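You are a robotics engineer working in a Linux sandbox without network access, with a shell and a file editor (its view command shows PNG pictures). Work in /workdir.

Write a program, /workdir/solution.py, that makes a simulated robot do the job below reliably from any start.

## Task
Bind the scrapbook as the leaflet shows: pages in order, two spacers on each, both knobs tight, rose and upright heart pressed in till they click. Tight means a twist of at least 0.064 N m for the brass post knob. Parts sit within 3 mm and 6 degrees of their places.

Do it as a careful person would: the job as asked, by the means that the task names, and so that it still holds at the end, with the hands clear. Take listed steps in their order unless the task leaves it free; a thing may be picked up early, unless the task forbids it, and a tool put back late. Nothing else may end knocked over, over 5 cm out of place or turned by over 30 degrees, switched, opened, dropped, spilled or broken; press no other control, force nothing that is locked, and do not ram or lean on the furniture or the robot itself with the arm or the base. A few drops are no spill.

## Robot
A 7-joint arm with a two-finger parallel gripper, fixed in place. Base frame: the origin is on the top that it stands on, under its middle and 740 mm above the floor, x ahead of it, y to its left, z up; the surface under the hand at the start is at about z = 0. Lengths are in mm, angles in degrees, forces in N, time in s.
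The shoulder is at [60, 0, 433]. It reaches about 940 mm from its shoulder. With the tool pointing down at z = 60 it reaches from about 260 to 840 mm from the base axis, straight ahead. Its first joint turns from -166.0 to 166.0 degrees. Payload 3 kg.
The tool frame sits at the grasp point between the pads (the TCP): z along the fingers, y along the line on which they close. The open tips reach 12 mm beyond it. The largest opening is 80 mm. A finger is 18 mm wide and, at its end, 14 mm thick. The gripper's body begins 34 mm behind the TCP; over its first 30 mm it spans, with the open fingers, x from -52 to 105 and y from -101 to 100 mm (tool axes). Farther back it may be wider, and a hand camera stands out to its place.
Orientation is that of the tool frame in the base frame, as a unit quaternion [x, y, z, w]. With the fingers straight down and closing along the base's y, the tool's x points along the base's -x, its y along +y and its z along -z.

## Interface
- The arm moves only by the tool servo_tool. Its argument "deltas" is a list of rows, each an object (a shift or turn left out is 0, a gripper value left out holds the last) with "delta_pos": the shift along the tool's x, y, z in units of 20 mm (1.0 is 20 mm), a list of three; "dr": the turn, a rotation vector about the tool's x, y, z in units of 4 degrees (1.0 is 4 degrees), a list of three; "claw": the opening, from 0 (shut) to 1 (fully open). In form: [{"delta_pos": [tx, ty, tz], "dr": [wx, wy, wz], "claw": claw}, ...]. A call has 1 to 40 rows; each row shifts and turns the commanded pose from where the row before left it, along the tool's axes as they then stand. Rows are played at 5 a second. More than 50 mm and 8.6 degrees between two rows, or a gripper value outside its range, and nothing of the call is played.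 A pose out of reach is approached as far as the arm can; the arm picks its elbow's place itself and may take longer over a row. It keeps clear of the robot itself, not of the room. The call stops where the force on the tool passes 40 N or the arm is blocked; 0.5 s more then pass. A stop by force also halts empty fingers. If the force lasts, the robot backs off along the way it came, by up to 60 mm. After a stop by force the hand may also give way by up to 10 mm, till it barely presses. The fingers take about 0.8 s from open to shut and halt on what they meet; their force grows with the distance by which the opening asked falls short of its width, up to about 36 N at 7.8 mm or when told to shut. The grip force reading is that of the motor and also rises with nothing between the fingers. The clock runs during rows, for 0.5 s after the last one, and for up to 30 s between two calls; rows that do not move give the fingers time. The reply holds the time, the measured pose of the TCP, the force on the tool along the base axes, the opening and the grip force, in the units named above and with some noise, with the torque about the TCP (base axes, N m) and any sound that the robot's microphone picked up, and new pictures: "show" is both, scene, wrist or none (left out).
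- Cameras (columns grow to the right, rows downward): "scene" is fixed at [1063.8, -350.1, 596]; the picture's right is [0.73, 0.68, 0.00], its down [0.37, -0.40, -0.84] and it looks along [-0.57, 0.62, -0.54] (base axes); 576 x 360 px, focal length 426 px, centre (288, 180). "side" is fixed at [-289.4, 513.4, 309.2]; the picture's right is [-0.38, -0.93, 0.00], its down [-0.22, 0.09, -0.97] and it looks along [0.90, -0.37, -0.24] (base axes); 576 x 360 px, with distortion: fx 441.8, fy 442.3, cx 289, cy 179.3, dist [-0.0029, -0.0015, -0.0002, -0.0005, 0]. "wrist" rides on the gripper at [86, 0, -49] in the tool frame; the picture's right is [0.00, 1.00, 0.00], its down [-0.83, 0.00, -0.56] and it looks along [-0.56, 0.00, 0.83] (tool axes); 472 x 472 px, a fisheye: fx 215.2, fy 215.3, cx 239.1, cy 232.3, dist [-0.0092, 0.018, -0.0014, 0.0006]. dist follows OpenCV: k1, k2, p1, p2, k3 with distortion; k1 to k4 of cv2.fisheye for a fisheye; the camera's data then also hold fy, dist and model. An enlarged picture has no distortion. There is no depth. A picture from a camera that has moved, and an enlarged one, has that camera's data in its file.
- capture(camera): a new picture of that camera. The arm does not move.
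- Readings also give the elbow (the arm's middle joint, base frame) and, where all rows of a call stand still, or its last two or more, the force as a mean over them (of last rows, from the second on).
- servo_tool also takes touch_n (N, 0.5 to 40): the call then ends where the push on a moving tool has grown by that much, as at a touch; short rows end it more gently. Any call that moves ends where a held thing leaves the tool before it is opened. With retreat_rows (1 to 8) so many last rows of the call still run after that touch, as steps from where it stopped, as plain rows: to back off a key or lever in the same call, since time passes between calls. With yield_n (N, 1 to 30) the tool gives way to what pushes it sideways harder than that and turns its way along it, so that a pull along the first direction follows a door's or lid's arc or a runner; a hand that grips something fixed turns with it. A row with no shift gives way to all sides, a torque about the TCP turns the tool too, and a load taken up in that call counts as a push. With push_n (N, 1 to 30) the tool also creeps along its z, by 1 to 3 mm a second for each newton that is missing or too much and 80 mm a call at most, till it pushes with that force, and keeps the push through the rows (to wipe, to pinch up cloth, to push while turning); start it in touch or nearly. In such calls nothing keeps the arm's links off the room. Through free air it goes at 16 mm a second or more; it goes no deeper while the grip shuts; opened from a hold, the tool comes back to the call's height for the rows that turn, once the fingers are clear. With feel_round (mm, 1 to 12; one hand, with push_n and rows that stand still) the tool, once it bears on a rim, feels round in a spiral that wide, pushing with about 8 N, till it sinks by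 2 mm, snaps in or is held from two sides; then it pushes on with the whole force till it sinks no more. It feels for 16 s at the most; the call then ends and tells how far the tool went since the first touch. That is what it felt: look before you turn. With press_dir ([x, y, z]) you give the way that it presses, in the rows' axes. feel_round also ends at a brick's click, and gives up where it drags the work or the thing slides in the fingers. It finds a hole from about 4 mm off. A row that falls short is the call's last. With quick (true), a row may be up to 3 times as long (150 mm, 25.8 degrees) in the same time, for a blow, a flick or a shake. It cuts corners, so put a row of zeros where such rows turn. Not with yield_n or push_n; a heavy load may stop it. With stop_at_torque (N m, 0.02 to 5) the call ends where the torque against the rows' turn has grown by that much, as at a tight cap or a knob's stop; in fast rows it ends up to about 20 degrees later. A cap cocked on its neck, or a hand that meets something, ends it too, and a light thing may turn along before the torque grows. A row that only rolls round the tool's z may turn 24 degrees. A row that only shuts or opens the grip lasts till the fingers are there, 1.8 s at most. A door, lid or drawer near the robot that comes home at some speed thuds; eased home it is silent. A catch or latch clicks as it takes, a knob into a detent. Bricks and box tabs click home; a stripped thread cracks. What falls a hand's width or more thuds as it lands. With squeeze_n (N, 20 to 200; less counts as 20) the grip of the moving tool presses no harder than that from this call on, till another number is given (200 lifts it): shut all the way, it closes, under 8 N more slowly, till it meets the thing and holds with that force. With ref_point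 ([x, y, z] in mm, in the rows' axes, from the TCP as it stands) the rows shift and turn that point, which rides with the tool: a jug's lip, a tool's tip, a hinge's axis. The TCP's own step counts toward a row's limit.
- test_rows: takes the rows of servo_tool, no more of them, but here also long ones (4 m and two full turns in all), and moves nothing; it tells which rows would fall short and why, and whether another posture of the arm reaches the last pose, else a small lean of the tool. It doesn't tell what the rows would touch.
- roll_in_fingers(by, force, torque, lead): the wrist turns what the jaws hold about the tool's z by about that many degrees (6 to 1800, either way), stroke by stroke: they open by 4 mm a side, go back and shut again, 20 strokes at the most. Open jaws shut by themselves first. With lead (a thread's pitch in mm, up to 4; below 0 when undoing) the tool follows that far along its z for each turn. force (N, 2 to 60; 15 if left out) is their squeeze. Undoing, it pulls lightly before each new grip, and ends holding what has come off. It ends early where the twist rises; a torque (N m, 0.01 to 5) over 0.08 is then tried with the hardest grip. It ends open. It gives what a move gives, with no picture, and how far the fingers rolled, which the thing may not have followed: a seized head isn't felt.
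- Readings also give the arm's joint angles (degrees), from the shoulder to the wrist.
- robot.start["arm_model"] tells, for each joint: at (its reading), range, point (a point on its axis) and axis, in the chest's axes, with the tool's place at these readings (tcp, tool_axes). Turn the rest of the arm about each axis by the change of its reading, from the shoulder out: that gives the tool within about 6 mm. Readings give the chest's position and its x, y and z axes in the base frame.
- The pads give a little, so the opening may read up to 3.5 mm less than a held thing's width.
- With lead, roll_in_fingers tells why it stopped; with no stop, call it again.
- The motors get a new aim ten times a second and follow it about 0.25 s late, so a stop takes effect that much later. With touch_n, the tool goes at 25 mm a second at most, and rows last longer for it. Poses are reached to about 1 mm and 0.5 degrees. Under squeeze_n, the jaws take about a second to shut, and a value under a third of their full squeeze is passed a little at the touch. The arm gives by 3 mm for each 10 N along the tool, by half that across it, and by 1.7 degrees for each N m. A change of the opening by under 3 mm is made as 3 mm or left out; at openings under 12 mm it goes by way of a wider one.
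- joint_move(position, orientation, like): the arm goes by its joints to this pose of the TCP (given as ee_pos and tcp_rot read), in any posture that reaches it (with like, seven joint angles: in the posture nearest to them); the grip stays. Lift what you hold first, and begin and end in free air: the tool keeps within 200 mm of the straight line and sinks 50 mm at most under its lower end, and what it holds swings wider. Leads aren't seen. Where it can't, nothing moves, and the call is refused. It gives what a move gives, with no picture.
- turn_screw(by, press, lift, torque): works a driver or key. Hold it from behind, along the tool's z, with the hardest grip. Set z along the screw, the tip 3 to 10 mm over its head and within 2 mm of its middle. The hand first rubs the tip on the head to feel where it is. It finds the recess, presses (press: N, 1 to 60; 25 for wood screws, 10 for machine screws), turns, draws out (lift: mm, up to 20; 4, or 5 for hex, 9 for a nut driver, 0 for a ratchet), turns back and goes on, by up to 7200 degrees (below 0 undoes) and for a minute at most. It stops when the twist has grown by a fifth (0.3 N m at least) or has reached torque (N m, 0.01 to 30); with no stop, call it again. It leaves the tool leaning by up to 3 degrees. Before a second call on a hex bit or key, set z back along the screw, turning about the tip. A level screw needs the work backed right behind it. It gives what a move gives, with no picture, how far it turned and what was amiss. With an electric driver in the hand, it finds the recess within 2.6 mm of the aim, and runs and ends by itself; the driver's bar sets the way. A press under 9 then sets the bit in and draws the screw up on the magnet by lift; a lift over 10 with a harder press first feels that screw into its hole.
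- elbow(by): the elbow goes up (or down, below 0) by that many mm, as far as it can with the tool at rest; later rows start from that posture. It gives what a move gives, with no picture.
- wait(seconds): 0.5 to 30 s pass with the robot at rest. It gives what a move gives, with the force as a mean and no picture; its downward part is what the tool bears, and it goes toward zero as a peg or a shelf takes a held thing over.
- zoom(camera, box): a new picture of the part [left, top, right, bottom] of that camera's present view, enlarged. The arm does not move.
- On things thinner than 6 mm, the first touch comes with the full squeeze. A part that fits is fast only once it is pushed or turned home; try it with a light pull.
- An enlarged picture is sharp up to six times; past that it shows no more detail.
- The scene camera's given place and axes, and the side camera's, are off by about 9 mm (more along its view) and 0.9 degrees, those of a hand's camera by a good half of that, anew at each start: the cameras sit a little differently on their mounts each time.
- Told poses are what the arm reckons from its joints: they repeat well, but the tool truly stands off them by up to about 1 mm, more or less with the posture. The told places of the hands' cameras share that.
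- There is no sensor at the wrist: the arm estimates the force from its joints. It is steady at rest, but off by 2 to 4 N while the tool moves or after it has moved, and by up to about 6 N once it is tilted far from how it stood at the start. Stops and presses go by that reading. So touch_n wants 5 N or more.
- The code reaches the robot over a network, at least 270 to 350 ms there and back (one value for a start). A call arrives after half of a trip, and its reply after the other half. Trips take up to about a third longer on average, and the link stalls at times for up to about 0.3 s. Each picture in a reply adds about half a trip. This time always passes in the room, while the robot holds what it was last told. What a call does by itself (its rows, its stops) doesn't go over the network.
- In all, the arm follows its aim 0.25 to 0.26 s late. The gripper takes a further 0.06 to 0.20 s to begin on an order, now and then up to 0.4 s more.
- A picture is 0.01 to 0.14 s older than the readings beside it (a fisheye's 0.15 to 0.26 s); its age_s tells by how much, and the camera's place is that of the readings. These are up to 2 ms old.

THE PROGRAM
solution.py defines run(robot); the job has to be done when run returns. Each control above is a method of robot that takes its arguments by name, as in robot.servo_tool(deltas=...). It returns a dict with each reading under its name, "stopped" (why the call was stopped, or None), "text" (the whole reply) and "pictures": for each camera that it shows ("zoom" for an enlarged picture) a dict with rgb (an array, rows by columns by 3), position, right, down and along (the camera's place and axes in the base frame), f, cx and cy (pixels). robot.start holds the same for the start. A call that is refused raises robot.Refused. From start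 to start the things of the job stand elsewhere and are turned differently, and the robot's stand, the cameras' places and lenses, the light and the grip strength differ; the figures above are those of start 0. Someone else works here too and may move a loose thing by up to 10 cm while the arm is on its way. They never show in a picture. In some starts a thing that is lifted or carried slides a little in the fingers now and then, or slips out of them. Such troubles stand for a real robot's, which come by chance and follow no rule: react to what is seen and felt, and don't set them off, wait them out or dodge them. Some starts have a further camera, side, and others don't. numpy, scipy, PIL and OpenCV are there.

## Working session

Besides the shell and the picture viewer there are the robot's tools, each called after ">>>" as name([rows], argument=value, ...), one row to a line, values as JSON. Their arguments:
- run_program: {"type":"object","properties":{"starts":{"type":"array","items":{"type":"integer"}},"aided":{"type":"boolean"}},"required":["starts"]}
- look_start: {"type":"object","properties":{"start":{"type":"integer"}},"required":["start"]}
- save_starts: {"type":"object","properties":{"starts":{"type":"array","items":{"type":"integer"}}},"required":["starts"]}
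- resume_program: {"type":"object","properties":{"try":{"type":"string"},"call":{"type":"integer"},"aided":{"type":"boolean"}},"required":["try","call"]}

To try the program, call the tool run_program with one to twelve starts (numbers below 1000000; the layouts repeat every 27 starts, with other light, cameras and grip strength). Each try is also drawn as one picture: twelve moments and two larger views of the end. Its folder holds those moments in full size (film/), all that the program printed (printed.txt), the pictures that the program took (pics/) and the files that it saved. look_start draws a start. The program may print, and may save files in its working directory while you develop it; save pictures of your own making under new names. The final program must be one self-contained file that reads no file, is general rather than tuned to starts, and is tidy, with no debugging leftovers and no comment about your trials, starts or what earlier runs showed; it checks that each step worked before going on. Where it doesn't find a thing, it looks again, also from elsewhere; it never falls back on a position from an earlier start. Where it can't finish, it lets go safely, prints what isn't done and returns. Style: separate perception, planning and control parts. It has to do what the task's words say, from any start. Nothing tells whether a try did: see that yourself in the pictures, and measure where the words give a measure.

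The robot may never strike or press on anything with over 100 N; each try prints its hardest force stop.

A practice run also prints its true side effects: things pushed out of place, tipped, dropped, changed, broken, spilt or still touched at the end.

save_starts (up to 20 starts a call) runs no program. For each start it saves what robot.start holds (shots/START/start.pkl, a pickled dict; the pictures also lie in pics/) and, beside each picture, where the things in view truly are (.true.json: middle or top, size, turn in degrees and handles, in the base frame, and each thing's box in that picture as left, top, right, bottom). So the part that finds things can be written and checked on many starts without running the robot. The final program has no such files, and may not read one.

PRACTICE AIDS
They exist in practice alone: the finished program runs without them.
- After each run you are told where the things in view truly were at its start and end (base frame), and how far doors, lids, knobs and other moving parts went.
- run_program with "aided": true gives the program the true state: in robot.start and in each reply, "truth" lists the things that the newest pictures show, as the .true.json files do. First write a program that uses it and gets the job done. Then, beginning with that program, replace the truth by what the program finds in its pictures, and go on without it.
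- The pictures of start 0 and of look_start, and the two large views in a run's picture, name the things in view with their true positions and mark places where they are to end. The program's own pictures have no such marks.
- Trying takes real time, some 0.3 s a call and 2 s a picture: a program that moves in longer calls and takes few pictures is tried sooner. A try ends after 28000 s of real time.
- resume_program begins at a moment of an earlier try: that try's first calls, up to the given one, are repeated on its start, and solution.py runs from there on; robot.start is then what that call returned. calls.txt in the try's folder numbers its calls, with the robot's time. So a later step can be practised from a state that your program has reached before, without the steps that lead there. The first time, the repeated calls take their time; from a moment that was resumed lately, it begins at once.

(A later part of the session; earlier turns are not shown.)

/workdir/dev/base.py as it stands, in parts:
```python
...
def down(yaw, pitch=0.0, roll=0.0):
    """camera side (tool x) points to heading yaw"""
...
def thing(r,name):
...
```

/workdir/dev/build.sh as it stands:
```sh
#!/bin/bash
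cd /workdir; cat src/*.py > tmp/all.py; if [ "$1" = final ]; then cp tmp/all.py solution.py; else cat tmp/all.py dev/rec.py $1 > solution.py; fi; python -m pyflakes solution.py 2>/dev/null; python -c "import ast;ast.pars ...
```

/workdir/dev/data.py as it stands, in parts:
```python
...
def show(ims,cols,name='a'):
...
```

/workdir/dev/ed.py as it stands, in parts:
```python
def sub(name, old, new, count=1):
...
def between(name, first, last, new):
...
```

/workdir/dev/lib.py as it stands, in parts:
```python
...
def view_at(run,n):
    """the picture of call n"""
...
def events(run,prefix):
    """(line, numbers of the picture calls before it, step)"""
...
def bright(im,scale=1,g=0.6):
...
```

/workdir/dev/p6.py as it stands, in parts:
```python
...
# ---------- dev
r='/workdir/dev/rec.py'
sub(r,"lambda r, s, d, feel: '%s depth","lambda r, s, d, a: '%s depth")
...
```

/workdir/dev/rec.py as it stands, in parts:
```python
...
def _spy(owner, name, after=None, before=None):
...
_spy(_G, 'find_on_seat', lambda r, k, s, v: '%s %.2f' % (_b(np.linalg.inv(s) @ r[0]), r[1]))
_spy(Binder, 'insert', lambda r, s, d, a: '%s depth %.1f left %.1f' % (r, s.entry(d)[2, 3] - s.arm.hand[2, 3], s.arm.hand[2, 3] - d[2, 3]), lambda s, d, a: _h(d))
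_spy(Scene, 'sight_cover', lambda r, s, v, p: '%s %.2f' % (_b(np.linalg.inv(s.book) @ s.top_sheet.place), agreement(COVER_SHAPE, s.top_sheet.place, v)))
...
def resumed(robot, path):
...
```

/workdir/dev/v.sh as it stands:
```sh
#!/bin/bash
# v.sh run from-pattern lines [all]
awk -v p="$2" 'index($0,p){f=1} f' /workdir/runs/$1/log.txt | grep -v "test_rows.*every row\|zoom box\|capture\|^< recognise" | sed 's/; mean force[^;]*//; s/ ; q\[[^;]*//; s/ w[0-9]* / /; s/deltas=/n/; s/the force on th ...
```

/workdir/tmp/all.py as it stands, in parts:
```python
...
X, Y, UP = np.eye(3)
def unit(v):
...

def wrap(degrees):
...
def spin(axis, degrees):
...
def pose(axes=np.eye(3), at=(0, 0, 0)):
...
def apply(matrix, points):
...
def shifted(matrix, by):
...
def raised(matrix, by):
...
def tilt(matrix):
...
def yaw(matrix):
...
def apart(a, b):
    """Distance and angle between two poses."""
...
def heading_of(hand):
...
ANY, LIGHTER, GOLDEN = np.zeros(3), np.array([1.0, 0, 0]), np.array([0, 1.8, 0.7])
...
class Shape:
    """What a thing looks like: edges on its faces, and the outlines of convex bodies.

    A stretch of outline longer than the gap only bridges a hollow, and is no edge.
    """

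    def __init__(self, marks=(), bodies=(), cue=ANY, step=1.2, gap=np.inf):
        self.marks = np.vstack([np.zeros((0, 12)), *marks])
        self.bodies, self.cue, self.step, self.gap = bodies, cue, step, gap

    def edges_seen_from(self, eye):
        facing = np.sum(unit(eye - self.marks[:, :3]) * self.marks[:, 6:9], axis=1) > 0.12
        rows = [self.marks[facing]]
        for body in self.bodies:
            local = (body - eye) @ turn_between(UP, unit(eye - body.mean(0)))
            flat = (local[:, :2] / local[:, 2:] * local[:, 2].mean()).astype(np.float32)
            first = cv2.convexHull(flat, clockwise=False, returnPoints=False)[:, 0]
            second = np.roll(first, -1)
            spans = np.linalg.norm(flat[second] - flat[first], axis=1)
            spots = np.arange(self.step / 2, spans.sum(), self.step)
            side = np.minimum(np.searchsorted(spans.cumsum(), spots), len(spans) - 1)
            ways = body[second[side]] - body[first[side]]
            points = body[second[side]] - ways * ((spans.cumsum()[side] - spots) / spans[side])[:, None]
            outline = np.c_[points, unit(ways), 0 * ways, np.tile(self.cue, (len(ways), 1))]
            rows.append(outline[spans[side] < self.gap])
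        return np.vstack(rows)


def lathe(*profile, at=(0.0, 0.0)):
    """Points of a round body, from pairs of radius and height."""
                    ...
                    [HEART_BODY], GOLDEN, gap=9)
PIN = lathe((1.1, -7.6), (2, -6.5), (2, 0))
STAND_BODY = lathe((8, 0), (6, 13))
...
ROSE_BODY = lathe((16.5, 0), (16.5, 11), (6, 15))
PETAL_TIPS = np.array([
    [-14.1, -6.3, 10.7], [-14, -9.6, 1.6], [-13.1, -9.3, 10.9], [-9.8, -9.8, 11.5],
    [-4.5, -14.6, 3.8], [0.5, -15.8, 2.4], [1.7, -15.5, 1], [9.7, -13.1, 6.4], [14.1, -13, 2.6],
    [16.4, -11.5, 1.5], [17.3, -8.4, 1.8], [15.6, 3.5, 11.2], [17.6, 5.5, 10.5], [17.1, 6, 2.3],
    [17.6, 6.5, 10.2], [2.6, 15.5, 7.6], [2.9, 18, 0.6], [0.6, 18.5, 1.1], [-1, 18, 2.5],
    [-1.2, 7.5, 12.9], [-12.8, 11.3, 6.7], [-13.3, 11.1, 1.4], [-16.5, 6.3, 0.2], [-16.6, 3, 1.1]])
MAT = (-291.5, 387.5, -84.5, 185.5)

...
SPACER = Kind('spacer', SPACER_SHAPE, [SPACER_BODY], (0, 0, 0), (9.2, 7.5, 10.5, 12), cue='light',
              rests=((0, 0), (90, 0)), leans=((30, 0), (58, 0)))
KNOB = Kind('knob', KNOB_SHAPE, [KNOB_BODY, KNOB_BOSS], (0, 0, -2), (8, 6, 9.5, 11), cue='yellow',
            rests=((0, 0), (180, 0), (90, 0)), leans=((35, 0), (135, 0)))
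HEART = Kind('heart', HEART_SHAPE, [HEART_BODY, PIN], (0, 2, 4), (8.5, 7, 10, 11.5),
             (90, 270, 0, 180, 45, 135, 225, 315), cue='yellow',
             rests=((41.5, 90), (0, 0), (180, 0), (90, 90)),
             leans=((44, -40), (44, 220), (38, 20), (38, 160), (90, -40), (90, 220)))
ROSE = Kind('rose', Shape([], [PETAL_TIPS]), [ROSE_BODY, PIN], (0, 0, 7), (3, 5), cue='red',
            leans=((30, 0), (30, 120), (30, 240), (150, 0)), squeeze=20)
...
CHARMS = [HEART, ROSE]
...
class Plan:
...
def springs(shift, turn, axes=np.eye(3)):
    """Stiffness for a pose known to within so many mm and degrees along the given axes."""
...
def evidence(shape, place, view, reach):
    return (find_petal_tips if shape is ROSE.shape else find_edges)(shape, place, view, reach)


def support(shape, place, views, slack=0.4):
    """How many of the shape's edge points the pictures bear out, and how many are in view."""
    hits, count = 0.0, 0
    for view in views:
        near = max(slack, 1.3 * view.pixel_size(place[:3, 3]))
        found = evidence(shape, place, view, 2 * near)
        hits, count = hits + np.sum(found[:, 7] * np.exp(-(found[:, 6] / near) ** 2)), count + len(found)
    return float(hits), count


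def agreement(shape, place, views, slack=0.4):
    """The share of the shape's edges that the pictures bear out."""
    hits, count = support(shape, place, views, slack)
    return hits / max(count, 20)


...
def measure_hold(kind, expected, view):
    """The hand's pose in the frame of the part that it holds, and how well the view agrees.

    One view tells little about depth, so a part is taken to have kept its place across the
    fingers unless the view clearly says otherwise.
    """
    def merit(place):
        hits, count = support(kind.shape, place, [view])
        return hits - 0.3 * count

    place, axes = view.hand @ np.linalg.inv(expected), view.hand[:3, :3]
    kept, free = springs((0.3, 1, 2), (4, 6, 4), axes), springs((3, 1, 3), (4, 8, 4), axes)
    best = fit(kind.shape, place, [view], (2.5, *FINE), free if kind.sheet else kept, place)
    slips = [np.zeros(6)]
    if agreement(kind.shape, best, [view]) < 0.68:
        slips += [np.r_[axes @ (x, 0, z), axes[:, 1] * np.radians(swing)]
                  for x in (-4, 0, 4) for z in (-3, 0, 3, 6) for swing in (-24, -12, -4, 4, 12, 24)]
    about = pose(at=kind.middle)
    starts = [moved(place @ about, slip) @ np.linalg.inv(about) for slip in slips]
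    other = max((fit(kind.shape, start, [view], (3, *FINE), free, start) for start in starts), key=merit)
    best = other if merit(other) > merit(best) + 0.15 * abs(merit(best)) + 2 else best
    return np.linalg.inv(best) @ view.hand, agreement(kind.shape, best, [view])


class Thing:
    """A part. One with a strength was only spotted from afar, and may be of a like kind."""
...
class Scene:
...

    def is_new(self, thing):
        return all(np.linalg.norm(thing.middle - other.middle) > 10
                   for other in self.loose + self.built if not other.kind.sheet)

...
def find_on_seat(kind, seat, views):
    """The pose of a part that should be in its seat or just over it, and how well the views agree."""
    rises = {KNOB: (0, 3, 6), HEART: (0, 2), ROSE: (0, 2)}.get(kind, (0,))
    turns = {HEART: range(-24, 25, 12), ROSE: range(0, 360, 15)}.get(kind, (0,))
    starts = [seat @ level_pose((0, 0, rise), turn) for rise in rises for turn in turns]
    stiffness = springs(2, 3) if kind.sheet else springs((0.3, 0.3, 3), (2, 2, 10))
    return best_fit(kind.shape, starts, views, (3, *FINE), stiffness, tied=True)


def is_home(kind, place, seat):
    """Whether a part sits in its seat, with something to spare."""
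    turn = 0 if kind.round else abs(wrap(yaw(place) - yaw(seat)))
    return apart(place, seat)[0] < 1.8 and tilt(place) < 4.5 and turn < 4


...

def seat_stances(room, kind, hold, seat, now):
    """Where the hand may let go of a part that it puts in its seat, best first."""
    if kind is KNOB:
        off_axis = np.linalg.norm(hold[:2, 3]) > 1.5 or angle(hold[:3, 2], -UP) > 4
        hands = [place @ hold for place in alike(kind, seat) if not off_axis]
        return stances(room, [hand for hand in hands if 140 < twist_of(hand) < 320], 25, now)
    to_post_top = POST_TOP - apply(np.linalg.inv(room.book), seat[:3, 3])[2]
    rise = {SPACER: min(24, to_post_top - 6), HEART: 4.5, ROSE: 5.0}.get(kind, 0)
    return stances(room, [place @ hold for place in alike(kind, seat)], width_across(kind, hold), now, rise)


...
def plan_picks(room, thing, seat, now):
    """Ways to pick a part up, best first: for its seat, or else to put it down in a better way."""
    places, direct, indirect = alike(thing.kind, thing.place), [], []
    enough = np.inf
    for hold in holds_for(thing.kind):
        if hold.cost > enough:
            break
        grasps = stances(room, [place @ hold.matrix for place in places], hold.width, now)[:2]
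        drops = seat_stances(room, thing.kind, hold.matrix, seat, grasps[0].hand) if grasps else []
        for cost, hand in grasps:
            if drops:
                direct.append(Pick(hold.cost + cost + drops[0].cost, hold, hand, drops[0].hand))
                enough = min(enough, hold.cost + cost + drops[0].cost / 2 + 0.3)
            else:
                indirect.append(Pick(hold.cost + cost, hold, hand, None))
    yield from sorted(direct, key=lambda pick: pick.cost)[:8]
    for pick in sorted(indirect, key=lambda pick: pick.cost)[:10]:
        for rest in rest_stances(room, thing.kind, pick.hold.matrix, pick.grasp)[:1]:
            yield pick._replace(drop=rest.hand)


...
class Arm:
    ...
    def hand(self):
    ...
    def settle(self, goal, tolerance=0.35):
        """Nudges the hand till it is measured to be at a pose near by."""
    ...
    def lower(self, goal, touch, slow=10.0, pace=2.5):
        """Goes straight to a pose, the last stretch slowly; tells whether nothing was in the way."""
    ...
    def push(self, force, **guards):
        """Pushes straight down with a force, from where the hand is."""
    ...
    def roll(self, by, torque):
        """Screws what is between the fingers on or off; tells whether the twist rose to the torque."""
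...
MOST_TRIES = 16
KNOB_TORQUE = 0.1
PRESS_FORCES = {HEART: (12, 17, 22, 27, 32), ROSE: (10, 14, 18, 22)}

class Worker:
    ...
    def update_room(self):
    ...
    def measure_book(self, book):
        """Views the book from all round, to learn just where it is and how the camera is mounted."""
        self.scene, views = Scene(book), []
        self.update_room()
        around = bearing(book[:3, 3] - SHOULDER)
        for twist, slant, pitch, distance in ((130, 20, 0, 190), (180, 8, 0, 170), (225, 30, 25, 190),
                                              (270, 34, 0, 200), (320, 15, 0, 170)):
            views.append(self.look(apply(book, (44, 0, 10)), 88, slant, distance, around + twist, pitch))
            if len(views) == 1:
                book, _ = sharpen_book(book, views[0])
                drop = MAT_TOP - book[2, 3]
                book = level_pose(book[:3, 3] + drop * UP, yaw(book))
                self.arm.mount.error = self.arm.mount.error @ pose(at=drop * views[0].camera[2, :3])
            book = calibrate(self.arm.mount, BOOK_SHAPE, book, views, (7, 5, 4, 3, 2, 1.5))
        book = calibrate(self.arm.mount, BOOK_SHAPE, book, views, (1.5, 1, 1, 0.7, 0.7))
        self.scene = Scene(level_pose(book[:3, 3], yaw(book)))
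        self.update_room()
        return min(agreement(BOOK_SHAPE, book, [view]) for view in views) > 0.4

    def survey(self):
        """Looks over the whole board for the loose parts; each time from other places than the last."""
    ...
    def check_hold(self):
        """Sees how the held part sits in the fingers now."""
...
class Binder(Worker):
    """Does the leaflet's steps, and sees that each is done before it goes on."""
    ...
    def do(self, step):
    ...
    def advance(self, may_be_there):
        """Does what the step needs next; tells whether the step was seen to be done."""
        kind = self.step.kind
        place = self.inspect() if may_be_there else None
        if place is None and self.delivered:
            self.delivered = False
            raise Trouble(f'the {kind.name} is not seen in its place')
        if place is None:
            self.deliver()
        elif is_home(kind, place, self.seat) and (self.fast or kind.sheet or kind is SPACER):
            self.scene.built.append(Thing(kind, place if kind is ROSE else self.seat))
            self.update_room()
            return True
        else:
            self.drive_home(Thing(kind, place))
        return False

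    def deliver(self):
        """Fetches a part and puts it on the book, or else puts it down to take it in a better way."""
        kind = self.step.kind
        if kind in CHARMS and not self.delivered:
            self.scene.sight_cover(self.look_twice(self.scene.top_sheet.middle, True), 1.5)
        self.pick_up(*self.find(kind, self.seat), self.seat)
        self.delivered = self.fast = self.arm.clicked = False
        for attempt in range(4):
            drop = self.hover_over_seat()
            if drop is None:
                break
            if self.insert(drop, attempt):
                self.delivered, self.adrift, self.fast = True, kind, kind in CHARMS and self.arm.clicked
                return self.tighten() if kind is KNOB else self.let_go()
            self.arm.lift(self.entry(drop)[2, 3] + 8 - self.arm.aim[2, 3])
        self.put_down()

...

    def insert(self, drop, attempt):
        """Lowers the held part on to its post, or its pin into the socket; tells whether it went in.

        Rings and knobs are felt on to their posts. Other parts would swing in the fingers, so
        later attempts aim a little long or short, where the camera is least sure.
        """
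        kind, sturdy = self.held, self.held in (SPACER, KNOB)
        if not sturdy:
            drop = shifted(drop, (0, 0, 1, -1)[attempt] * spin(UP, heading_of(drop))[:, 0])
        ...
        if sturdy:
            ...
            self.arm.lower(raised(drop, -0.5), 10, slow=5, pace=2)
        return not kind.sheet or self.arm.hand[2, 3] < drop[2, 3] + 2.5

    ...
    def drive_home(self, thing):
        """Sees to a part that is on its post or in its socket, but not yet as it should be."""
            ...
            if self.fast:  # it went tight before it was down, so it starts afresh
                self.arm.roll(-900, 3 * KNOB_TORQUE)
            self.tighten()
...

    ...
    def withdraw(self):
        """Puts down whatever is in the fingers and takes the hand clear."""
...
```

```bash
cd /workdir && cat dev/ed.py && cat > dev/p7.py <<'E'
from ed import *
between('b','PETAL_TIPS = np.array([','[-1.2, 7.5, 12.9], [-12.8, 11.3, 6.7], [-13.3, 11.1, 1.4], [-16.5, 6.3, 0.2], [-16.6, 3, 1.1]])','''PETAL_TIPS = np.array([
    [-13.6, -6.1, 11.4], [-9.4, -6.1, 13.6], [-13.6, -9.1, 1.1], [-12.1, -9.5, 12], [-2.8, -14.9, 3.2],
    [0.7, -15.6, 3.6], [1.3, -15.4, 1.2], [9.6, -13.8, 5.3], [14.1, -12.6, 3], [16.4, -11, 2],
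    [17.3, -8.2, 2.6], [17.2, 5.2, 10.5], [16.3, 5.9, 2.2], [17, 7, 10.2], [13.8, 9.3, 2.8],
    [11.2, 11.4, 8.7], [2.2, 16.4, 6.3], [2.2, 18.1, 0.9], [-0.1, 18.4, 0.9], [-3, 16, 5.7],
    [-11.8, 11.2, 7.8], [-13.4, 10.6, 3.8], [-15.6, 7, 1.5], [-16.5, 4.5, 1]])''')
sub('b','''    A stretch of outline longer than the gap only bridges a hollow, and is no edge.
    """

    def __init__(self, marks=(), bodies=(), cue=ANY, step=1.2, gap=np.inf):
        self.marks = np.vstack([np.zeros((0, 12)), *marks])
        self.bodies, self.cue, self.step, self.gap = bodies, cue, step, gap''','''    A stretch of outline longer than the gap only bridges a hollow, and is no edge.
    The slack is how far the real edges may lie from these.
    """

    def __init__(self, marks=(), bodies=(), cue=ANY, step=1.2, gap=np.inf, slack=0.4):
        self.marks = np.vstack([np.zeros((0, 12)), *marks])
        self.bodies, self.cue, self.step, self.gap, self.slack = bodies, cue, step, gap, slack''')
sub('b',"Shape([], [PETAL_TIPS]), [ROSE_BODY","ROSE_SHAPE, [ROSE_BODY")
sub('b',"MAT = (-291.5","ROSE_SHAPE = Shape([], [PETAL_TIPS], slack=0.6)\nMAT = (-291.5")
sub('b',"PIN = lathe((1.1, -7.6), (2, -6.5), (2, 0))","PIN = lathe((1.1, -7.8), (2, -6.7), (2, 0))")
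sub('d','shape is ROSE.shape','shape is ROSE_SHAPE')
sub('d','def support(shape, place, views, slack=0.4):','def support(shape, place, views, slack=0.0):')
sub('d','near = max(slack, 1.3','near = max(slack, shape.slack, 1.3')
sub('d','def agreement(shape, place, views, slack=0.4):','def agreement(shape, place, views, slack=0.0):')
sub('e','''    best = other if merit(other) > merit(best) + 0.15 * abs(merit(best)) + 2 else best
''','''    sideways = np.linalg.norm(np.cross(other[:3, 3] - place[:3, 3], unit(view.eye - place[:3, 3])))
    telling = sideways > 0.9 or apart(other, place)[1] > 5 or len(slips) > 1
    best = other if telling and merit(other) > merit(best) + 0.15 * abs(merit(best)) + 2 else best
''')
sub('e','''    stiffness = springs(2, 3) if kind.sheet else springs((0.3, 0.3, 3), (2, 2, 10))
''','''    play = {HEART: 0.6, ROSE: 1.0}.get(kind, 0.3)
    stiffness = springs(2, 3) if kind.sheet else springs((play, play, 3), (7 * play, 7 * play, 10))
''')
sub('e','''    turn = 0 if kind.round else abs(wrap(yaw(place) - yaw(seat)))
    return apart(place, seat)[0] < 1.8 and tilt(place) < 4.5 and turn < 4''','''    turn = 0 if kind.round else abs(wrap(yaw(place) - yaw(seat)))
    shift, lean = (3.0, 9.0) if kind in CHARMS else (1.8, 4.5)  # a charm's click tells more than its looks
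    return apart(place, seat)[0] < shift and tilt(place) < lean and turn < 4''')
sub('f','''def seat_stances(room, kind, hold, seat, now):
    """Where the hand may let go of a part that it puts in its seat, best first."""''','''def seat_stances(room, kind, hold, seat, now, spare=0.0):
    """Where the hand may let go of a part that it puts in its seat, best first.

    A small part may be let go a little above its seat; the spare is kept back from that.
    """''')
sub('f','''    rise = {SPACER: min(24, to_post_top - 6), HEART: 4.5, ROSE: 5.0}.get(kind, 0)
''','''    rise = 0 if kind.sheet else (min(24, to_post_top - 6) if kind is SPACER else 5.0) - spare
''')
sub('f',"seat, grasps[0].hand) if grasps else []","seat, grasps[0].hand, 1.0) if grasps else []")
sub('h','KNOB_TORQUE = 0.1\n','KNOB_TORQUE = 0.12\n')
sub('h','self.arm.roll(-900, 3 * KNOB_TORQUE)','self.arm.roll(-900, 2 * KNOB_TORQUE)')
between('h','    def insert(self, drop, attempt):','        return not kind.sheet or self.arm.hand[2, 3] < drop[2, 3] + 2.5','''    def approach(self, drop):
        """Goes to just above where the held part meets its post or socket; gives that meeting pose."""
        entry = self.entry(drop)
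        self.arm.lower(raised(entry, 3), 8, slow=0)
        self.arm.settle(raised(entry, 3))
        return entry

    def has_kept_its_hold(self):
        shift, swing_angle = self.check_hold()
        return shift < 2.5 and swing_angle < (2 if self.held.sheet else 6)

    def thread(self, drop, attempt):
        """Lowers the held sheet on to the posts; tells whether it went down.

        Later attempts aim a little long or short, where the camera is least sure.
        """
        drop = shifted(drop, (0, 0, 1, -1)[attempt] * spin(UP, heading_of(drop))[:, 0])
        entry = self.approach(drop)
        self.arm.lower(raised(entry, -8), 8, slow=12, pace=2)
        if not self.has_kept_its_hold() or self.arm.hand[2, 3] > entry[2, 3] - 6:
            return False
        self.arm.lower(raised(drop, -0.5), 10, slow=5, pace=2)
        return self.arm.hand[2, 3] < drop[2, 3] + 2.5

    def insert(self, drop, attempt):
        """Lowers a small part on to its post, or its pin into the socket; tells whether it went in.

        Later attempts feel round for the way.
        """
        kind, entry = self.held, self.approach(drop)
        way = entry[2, 3] - drop[2, 3]
        if kind in CHARMS:
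            drop = raised(entry, -min(5.0, way))
        enough = entry[2, 3] - {SPACER: 6.0, KNOB: 0.6}.get(kind, min(2.6, way - 0.8))
        self.arm.lower(drop, 5 if kind in CHARMS else 6, slow=60, pace=2.5 if kind is SPACER else 1.3)
        if attempt > 0 and self.arm.hand[2, 3] > enough:
            self.arm.push(8, feel_round=3)
            if kind not in CHARMS:
                self.arm.lower(raised(self.arm.aim, drop[2, 3] - self.arm.aim[2, 3]), 6, slow=60)
        return self.arm.hand[2, 3] < enough and (kind not in CHARMS or self.has_kept_its_hold())''')
sub('h','if self.insert(drop, attempt):','if (self.thread if kind.sheet else self.insert)(drop, attempt):')
sub('h','''        if place is None:
            self.deliver()
        elif is_home''','''        if place is None:
            self.deliver()
            return False
        self.scene.forget_near(apply(place, kind.middle))
        self.update_room()
        if is_home''')
sub('h','''            self.update_room()
            return True
        else:
            self.drive_home(Thing(kind, place))
        return False''','''            self.update_room()
            return True
        self.drive_home(Thing(kind, place))
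        return False''')
sub('e','''    def is_new(self, thing):''','''    def forget_near(self, point):
        self.loose = [thing for thing in self.loose if np.linalg.norm(thing.middle - point) > 7]

    def is_new(self, thing):''')
E
python dev/p7.py; python - <<'E'
import re
s=open('/workdir/dev/rec.py').read()
s=s.replace("_spy(Binder, 'insert', lambda r, s, d, a:","for _n in ('insert', 'thread'): _spy(Binder, _n, lambda r, s, d, a:")
open('/workdir/dev/rec.py','w').write(s)
E
cat > dev/x3.py <<'E'
def _run(robot):
    w,steps=resumed(robot,'/workdir/runs/014_start0/state_648.pkl')
    w.survey()
    ins=Binder.insert
    def off(self,drop,attempt):
        return ins(self,shifted(drop,2.5*spin(UP,heading_of(drop))[:,0]),attempt)
    Binder.insert=off
    for st in steps: w.do(st)
    w.withdraw()
E
dev/build.sh dev/x3.py
```

```text
def sub(name, old, new, count=1):
    import glob
    path=glob.glob('/workdir/src/%s_*.py'%name)[0] if len(name)==1 else name
    s=open(path).read(); assert old in s, (path, old); open(path,'w').write(s.replace(old,new,count))
def between(name, first, last, new):
    import glob
    path=glob.glob('/workdir/src/%s_*.py'%name)[0] if len(name)==1 else name
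    s=open(path).read(); a=s.index(first); b=s.index(last,a+1) if last else len(s); open(path,'w').write(s[:a]+new+s[b:])
2060 solution.pyTraceback (most recent call last):
  File "<string>", line 1, in <module>
    import ast;ast.parse(open('solution.py').read())
               ~~~~~~~~~^^^^^^^^^^^^^^^^^^^^^^^^^^^^
    return compile(source, filename, mode, flags,
                   _feature_version=feature_version, optimize=optimize)
  File "<unknown>", line 306
    [-11.8, 11.2, 7.8], [-13.4, 10.6, 3.8], [-15.6, 7, 1.5], [-16.5, 4.5, 1]])[-1.2, 7.5, 12.9], [-12.8, 11.3, 6.7], [-13.3, 11.1, 1.4], [-16.5, 6.3, 0.2], [-16.6, 3, 1.1]])
                                                                                                                                                                           ^
SyntaxError: unmatched ']'
```

>>> resume_program(try="014_start0", call=647)

```text
start 0: the program crashed; ended at 1231 s after 0 calls; force stops 0; side effects: none; picture: runs/016_start0/film.png
truly, at the start (base frame, mm): pink album page middle [184.0, 375.0, 16.0], turned 109.0 degrees; pearl spacer middle [546.0, 82.0, 4.0], turned -26.0 degrees; pearl spacer middle [342.0, 73.0, 4.0], turned 50.0 degrees; green album page middle [786.0, 102.0, 15.0], turned 143.0 degrees; pearl spacer middle [370.0, 258.0, 15.0], turned -76.0 degrees; pearl spacer middle [323.0, 210.0, 15.0], turned -155.0 degrees; yellow album page middle [222.0, 204.0, 16.0], turned 80.0 degrees; pearl spacer middle [559.0, 198.0, 15.0], turned 175.0 degrees; pearl spacer middle [558.0, 361.0, 15.0], turned -22.0 degrees; blue album page middle [737.0, 321.0, 16.0], turned -115.0 degrees; pearl spacer middle [277.0, 306.0, 15.0], turned -29.0 degrees; pearl spacer middle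 [350.0, 298.0, 15.0], turned 125.0 degrees; front cover middle [470.0, 321.0, 17.0], turned 0.0 degrees; brass post knob middle [582.0, 154.0, 19.0], turned 63.0 degrees; brass post knob middle [598.0, 210.0, 19.0], turned 0.0 degrees; red paper rose middle [578.0, 263.0, 23.0], turned -24.0 degrees
truly, at the end (base frame, mm): pink album page middle [476.0, 195.0, 28.0], turned 0.0 degrees; pearl spacer middle [422.0, 222.0, 61.0], turned 68.0 degrees; green album page middle [476.0, 194.0, 39.0], turned -1.0 degrees; pearl spacer middle [422.0, 223.0, 50.0], turned -82.0 degrees; pearl spacer middle [422.0, 166.0, 40.0], turned -168.0 degrees; yellow album page middle [476.0, 194.0, 49.0], turned 0.0 degrees; pearl spacer middle [422.0, 222.0, 40.0], turned -178.0 degrees; pearl spacer middle [423.0, 223.0, 29.0], turned -21.0 degrees; blue album page middle [476.0, 194.0, 60.0], turned 0.0 degrees; pearl spacer middle [422.0, 167.0, 29.0], turned -65.0 degrees; pearl spacer middle [422.0, 166.0, 50.0], turned 112.0 degrees; front cover middle [470.0, 194.0, 71.0], turned 0.0 degrees; brass post knob middle [422.0, 167.0, 77.0], turned 101.0 degrees; brass post knob middle [422.0, 223.0, 77.0], turned 14.0 degrees; red paper rose middle [578.0, 263.0, 23.0], turned -24.0 degrees; heart charm middle [621.0, 363.0, 18.0], turned -44.0 degrees
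Traceback (most recent call last):
  File "solution.py", line 306
    [-11.8, 11.2, 7.8], [-13.4, 10.6, 3.8], [-15.6, 7, 1.5], [-16.5, 4.5, 1]])[-1.2, 7.5, 12.9], [-12.8, 11.3, 6.7], [-13.3, 11.1, 1.4], [-16.5, 6.3, 0.2], [-16.6, 3, 1.1]])
                                                                                                                                                                           ^
SyntaxError: unmatched ']'
```

```bash
cd /workdir && python - <<'E'
import sys; sys.path.insert(0,'dev')
from ed import *
sub('b',']])[-1.2, 7.5, 12.9], [-12.8, 11.3, 6.7], [-13.3, 11.1, 1.4], [-16.5, 6.3, 0.2], [-16.6, 3, 1.1]])',']])')
sub('h','self.has_kept_its_hold())        return not kind.sheet or self.arm.hand[2, 3] < drop[2, 3] + 2.5','self.has_kept_its_hold())')
sub('h','KNOB_TORQUE = 0.12','KNOB_TORQUE = 0.14')
E
dev/build.sh dev/x3.py && python -c "
import runpy; runpy.run_path('solution.py')"
```

```text
2060 solution.py
```

>>> resume_program(try="014_start0", call=647)

```text
start 0: the program ran to its end; ended at 1630 s after 266 calls; force stops 0; side effects: none; picture: runs/017_start0/film.png
truly, at the start (base frame, mm): pink album page middle [184.0, 375.0, 16.0], turned 109.0 degrees; pearl spacer middle [546.0, 82.0, 4.0], turned -26.0 degrees; pearl spacer middle [342.0, 73.0, 4.0], turned 50.0 degrees; green album page middle [786.0, 102.0, 15.0], turned 143.0 degrees; pearl spacer middle [370.0, 258.0, 15.0], turned -76.0 degrees; pearl spacer middle [323.0, 210.0, 15.0], turned -155.0 degrees; yellow album page middle [222.0, 204.0, 16.0], turned 80.0 degrees; pearl spacer middle [559.0, 198.0, 15.0], turned 175.0 degrees; pearl spacer middle [558.0, 361.0, 15.0], turned -22.0 degrees; blue album page middle [737.0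, 321.0, 16.0], turned -115.0 degrees; pearl spacer middle [277.0, 306.0, 15.0], turned -29.0 degrees; pearl spacer middle [350.0, 298.0, 15.0], turned 125.0 degrees; front cover middle [470.0, 321.0, 17.0], turned 0.0 degrees; brass post knob middle [582.0, 154.0, 19.0], turned 63.0 degrees; brass post knob middle [598.0, 210.0, 19.0], turned 0.0 degrees; red paper rose middle [578.0, 263.0, 23.0], turned -24.0 degrees
truly, at the end (base frame, mm): pink album page middle [476.0, 194.0, 28.0], turned 0.0 degrees; pearl spacer middle [422.0, 222.0, 61.0], turned 68.0 degrees; green album page middle [476.0, 194.0, 39.0], turned 0.0 degrees; pearl spacer middle [422.0, 222.0, 50.0], turned -81.0 degrees; pearl spacer middle [422.0, 166.0, 40.0], turned -166.0 degrees; yellow album page middle [476.0, 195.0, 49.0], turned 0.0 degrees; pearl spacer middle [422.0, 222.0, 40.0], turned -179.0 degrees; pearl spacer middle [422.0, 222.0, 29.0], turned -21.0 degrees; blue album page middle [476.0, 194.0, 60.0], turned 0.0 degrees; pearl spacer middle [422.0, 166.0, 29.0], turned -65.0 degrees; pearl spacer middle [422.0, 166.0, 50.0], turned 113.0 degrees; front cover middle [470.0, 193.0, 71.0], turned -1.0 degrees; brass post knob middle [422.0, 166.0, 77.0], turned 102.0 degrees; brass post knob middle [422.0, 222.0, 77.0], turned 14.0 degrees; red paper rose middle [482.0, 181.0, 81.0], turned -17.0 degrees; heart charm middle [482.0, 213.0, 77.0], turned -1.0 degrees
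heart: the heart is not seen well in the fingers
```

```bash
cd /workdir; W=190 dev/v.sh 017_start0 "======== heart" 120
```

```text
> do ======== heart (call 18)
< sight_cover [-0.6, -0.3, 53.7] t0.0 y0.1 0.69 
< is_there True heart [620.7, 364.4, 17.5] t41.5 y-44.9 [0.78, 0.81] 
< choose_pick cost 7.8 [7.42, -0.0, 10.66] [-55.0, -0.0] grasp [624.0, 367.7, 29.6] h-135 p-14 tw193 drop [481.1, 211.8, 91.4] h-90 p-55 tw265 
< measure_hold [7.4, 0.18, 11.12] [-54.8, 0.7] 0.84 (expected [7.44, -0.0, 10.89] [-54.8, 0.1]) turn 1.0 
< sight_cover [-0.6, -0.1, 54.0] t0.0 y0.3 0.59 
< measure_hold [7.37, 0.09, 11.29] [-55.1, 0.6] 0.83 (expected [7.4, 0.18, 11.12] [-54.8, 0.7]) turn 0.3 
> insert [481.2, 209.0, 91.7] h-91 p-55 tw264
  #55 go n9 touch_n=5 t1312.2 ; [481.8, 208.1, 97.2] ; F[0.5, -2.3, 2.5] ; w23.0; stopped in row 7: TOUCH
< insert False depth 0.1 left 5.6 
< sight_cover [-0.6, -0.1, 54.1] t0.0 y0.3 0.80 
< measure_hold [7.35, 0.02, 11.33] [-55.1, 0.4] 0.83 (expected [7.37, 0.09, 11.29] [-55.1, 0.6]) turn 0.5 
> insert [481.1, 209.0, 91.6] h-90 p-55 tw265
  #68 go n9 touch_n=5 t1327.3 ; [482.0, 208.2, 97.2] ; F[0.6, -2.7, 2.1] ; w23.0; stopped in row 5: TOUCH
  #69 go n8 push_n=8 press_dir=[0.82, -0.01, 0.57] feel_round=3 t1344.8 ; [481.0, 207.2, 93.5] ; F[-0.7, -2.5, 7.8] ; w23.2; the tool went since the first touch: [-0.9, -1.2, -3.4]
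< measure_hold [4.08, -0.11, 8.34] [-48.6, 0.1] 0.38 (expected [7.35, 0.02, 11.33] [-55.1, 0.4]) turn 6.4 
!! heart: the heart is not seen well in the fingers
> recover 
> put_down 
  #75 go n9 touch_n=6 t1355.5 ; [547.5, 41.0, 19.5] ; F[-0.3, -0.4, 0.6] ; w23.2; stopped in row 9: TOUCH
> survey 
< take_stock leaflet [54.0, 224.5, -10.9] t0.3 y-0.1 spacer [590, 396, 6] 1.3; rose [578, 268, 29] 2.5; knob [548, 44, 10] 2.1 (2.4s)
< sight_cover [-0.7, -0.6, 53.6] t0.0 y0.1 0.65 
< is_there True heart [546.2, 40.2, 9.3] t89.9 y1.5 [0.82, 0.81] 
< choose_pick cost 5.5 [-3.24, 0.0, 5.42] [73.0, -0.0] grasp [546.2, 41.7, 15.4] h92 p17 tw94 drop [524.4, 55.2, 16.4] h90 p50 tw103 
< measure_hold [-3.62, 0.25, 4.99] [73.4, 0.1] 0.81 (expected [-3.53, 0.0, 5.09] [73.1, -0.1]) turn 0.5 
> put_down 
< sight_cover [-0.3, -0.8, 53.8] t0.0 y0.0 0.67 
< is_there True heart [524.0, 55.0, 6.2] t41.5 y0.6 [0.73, 0.71] 
< choose_pick cost 3.2 [3.5, -0.0, 11.28] [-25.0, -0.0] grasp [524.0, 61.5, 16.0] h-89 p17 tw256 drop [481.3, 214.0, 92.0] h-90 p-25 tw253 
< measure_hold [3.66, 0.12, 10.99] [-28.9, -0.7] 0.76 (expected [3.68, -0.01, 10.86] [-25.2, -0.0]) turn 3.8 
< sight_cover [-0.4, -0.5, 53.8] t0.0 y0.2 0.59 
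< measure_hold [5.26, 0.43, 6.49] [-57.3, -1.1] 0.55 (expected [3.66, 0.12, 10.99] [-28.9, -0.7]) turn 28.4 
> put_down 
  #154 go n9 touch_n=6 t1482.7 ; [524.6, 17.6, 18.6] ; F[0.8, -0.8, 0.6] ; w23.5; stopped in row 8: TOUCH
< sight_cover [-0.4, -0.6, 53.5] t0.0 y0.0 0.65 
< is_there True heart [525.6, 21.5, 6.4] t41.7 y-32.5 [0.74, 0.51] 
< choose_pick cost 2.2 [3.25, -0.0, 11.57] [-20.0, -0.0] grasp [529.5, 27.6, 16.0] h-123 p22 tw227 drop [481.3, 214.9, 91.4] h-90 p-20 tw251 
< measure_hold [3.01, 0.21, 11.52] [-20.2, 1.0] 0.75 (expected [3.1, 0.02, 11.84] [-20.1, -0.1]) turn 1.2 
< sight_cover [-0.6, -0.3, 53.8] t0.0 y0.1 0.70 
< measure_hold [2.98, 0.58, 11.97] [-22.8, 0.1] 0.72 (expected [3.01, 0.21, 11.52] [-20.2, 1.0]) turn 2.8 
> insert [481.6, 211.8, 91.6] h-90 p-23 tw253
  #190 go n9 touch_n=5 t1533.3 ; [481.9, 212.3, 91.7] ; F[-0.4, -0.5, 2.4] ; w23.5; stopped in row 9: TOUCH
< measure_hold [2.91, 1.18, 12.17] [-23.7, -0.6] 0.76 (expected [2.98, 0.58, 11.97] [-22.8, 0.1]) turn 1.6 
< insert True depth 5.3 left 0.2 
< find_on_seat [0.1, -1.5, 1.5] t1.2 y-0.7 0.87 
< is_there True heart [481.2, 214.8, 78.4] t1.2 y-0.6 [0.94, 0.79] 
> press 
  #202 go n13 touch_n=5 t1548.2 ; [482.2, 214.6, 98.0] ; F[0.1, 0.0, 2.6] ; w0.0; stopped in row 9: TOUCH
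  #204 go n8 push_n=17 press_dir=[0.0, 0.0, 1.0] t1553.1 ; [482.3, 214.7, 96.8] ; F[-0.5, -0.2, 15.3] ; w0.0; heard: snap
< find_on_seat [0.3, -1.7, 0.7] t1.2 y-0.3 0.85 
< is_there True heart [481.4, 214.5, 77.6] t1.2 y-0.2 [0.94, 0.76] 
> do ======== rose (call 211)
< sight_cover [-0.4, -0.7, 53.8] t0.0 y-0.9 0.61 
< is_there True rose [575.9, 262.9, 19.3] t0.0 y-24.4 [0.96, 0.71] 
< choose_pick cost 0.8 [-0.85, -0.0, 9.95] [7.0, -0.0] grasp [576.1, 263.2, 29.3] h-129 p7 tw203 drop [481.2, 182.0, 90.3] h-121 p7 tw214 
< measure_hold [-0.89, 0.39, 9.87] [4.2, -0.6] 0.84 (expected [-0.88, -0.0, 10.35] [7.0, 0.0]) turn 3.0 
< sight_cover [-0.3, -0.7, 53.5] t0.0 y-0.9 0.57 
< measure_hold [-0.89, 0.83, 9.49] [6.1, -1.8] 0.78 (expected [-0.89, 0.39, 9.87] [4.2, -0.6]) turn 2.5 
> insert [480.4, 179.4, 91.1] h-121 p6 tw214
< measure_hold [-0.9, 1.09, 9.31] [6.2, -1.7] 0.84 (expected [-0.89, 0.83, 9.49] [6.1, -1.8]) turn 1.3 
< insert True depth 2.8 left -0.1 
< find_on_seat [-0.4, -0.6, 2.1] t2.8 y-18.6 0.79 
< is_there True rose [480.7, 181.1, 78.7] t2.8 y-19.5 [0.79, 0.79] 
> press 
  #257 go n13 touch_n=5 t1618.0 ; [480.5, 181.5, 105.0] ; F[1.1, -0.3, -0.1] ; w0.0; heard: snap ; stopped in row 9: TOUCH
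< find_on_seat [-0.6, -0.8, 0.9] t4.2 y-19.5 0.78 
< is_there True rose [480.5, 180.9, 77.6] t4.2 y-20.3 [0.8, 0.76] 
END
```

```bash
cd /workdir && cat > dev/s4.py <<'E'
from lib import *
run=sys.argv[1]; step=sys.argv[2]
ims=[]
for l,P,st in events(run,'< measure_hold'):
    if st!=step: continue
    v=view_at(run,P[-1]); im=bright(v.lens['rgb'],0.66,0.7); cv2.putText(im,str(P[-1])+' '+l[23:65],(3,14),0,.4,(0,255,255)); ims.append(im)
show(ims[:12],4)
E
python dev/s4.py 017_start0 heart
```

```text
(no output)
```

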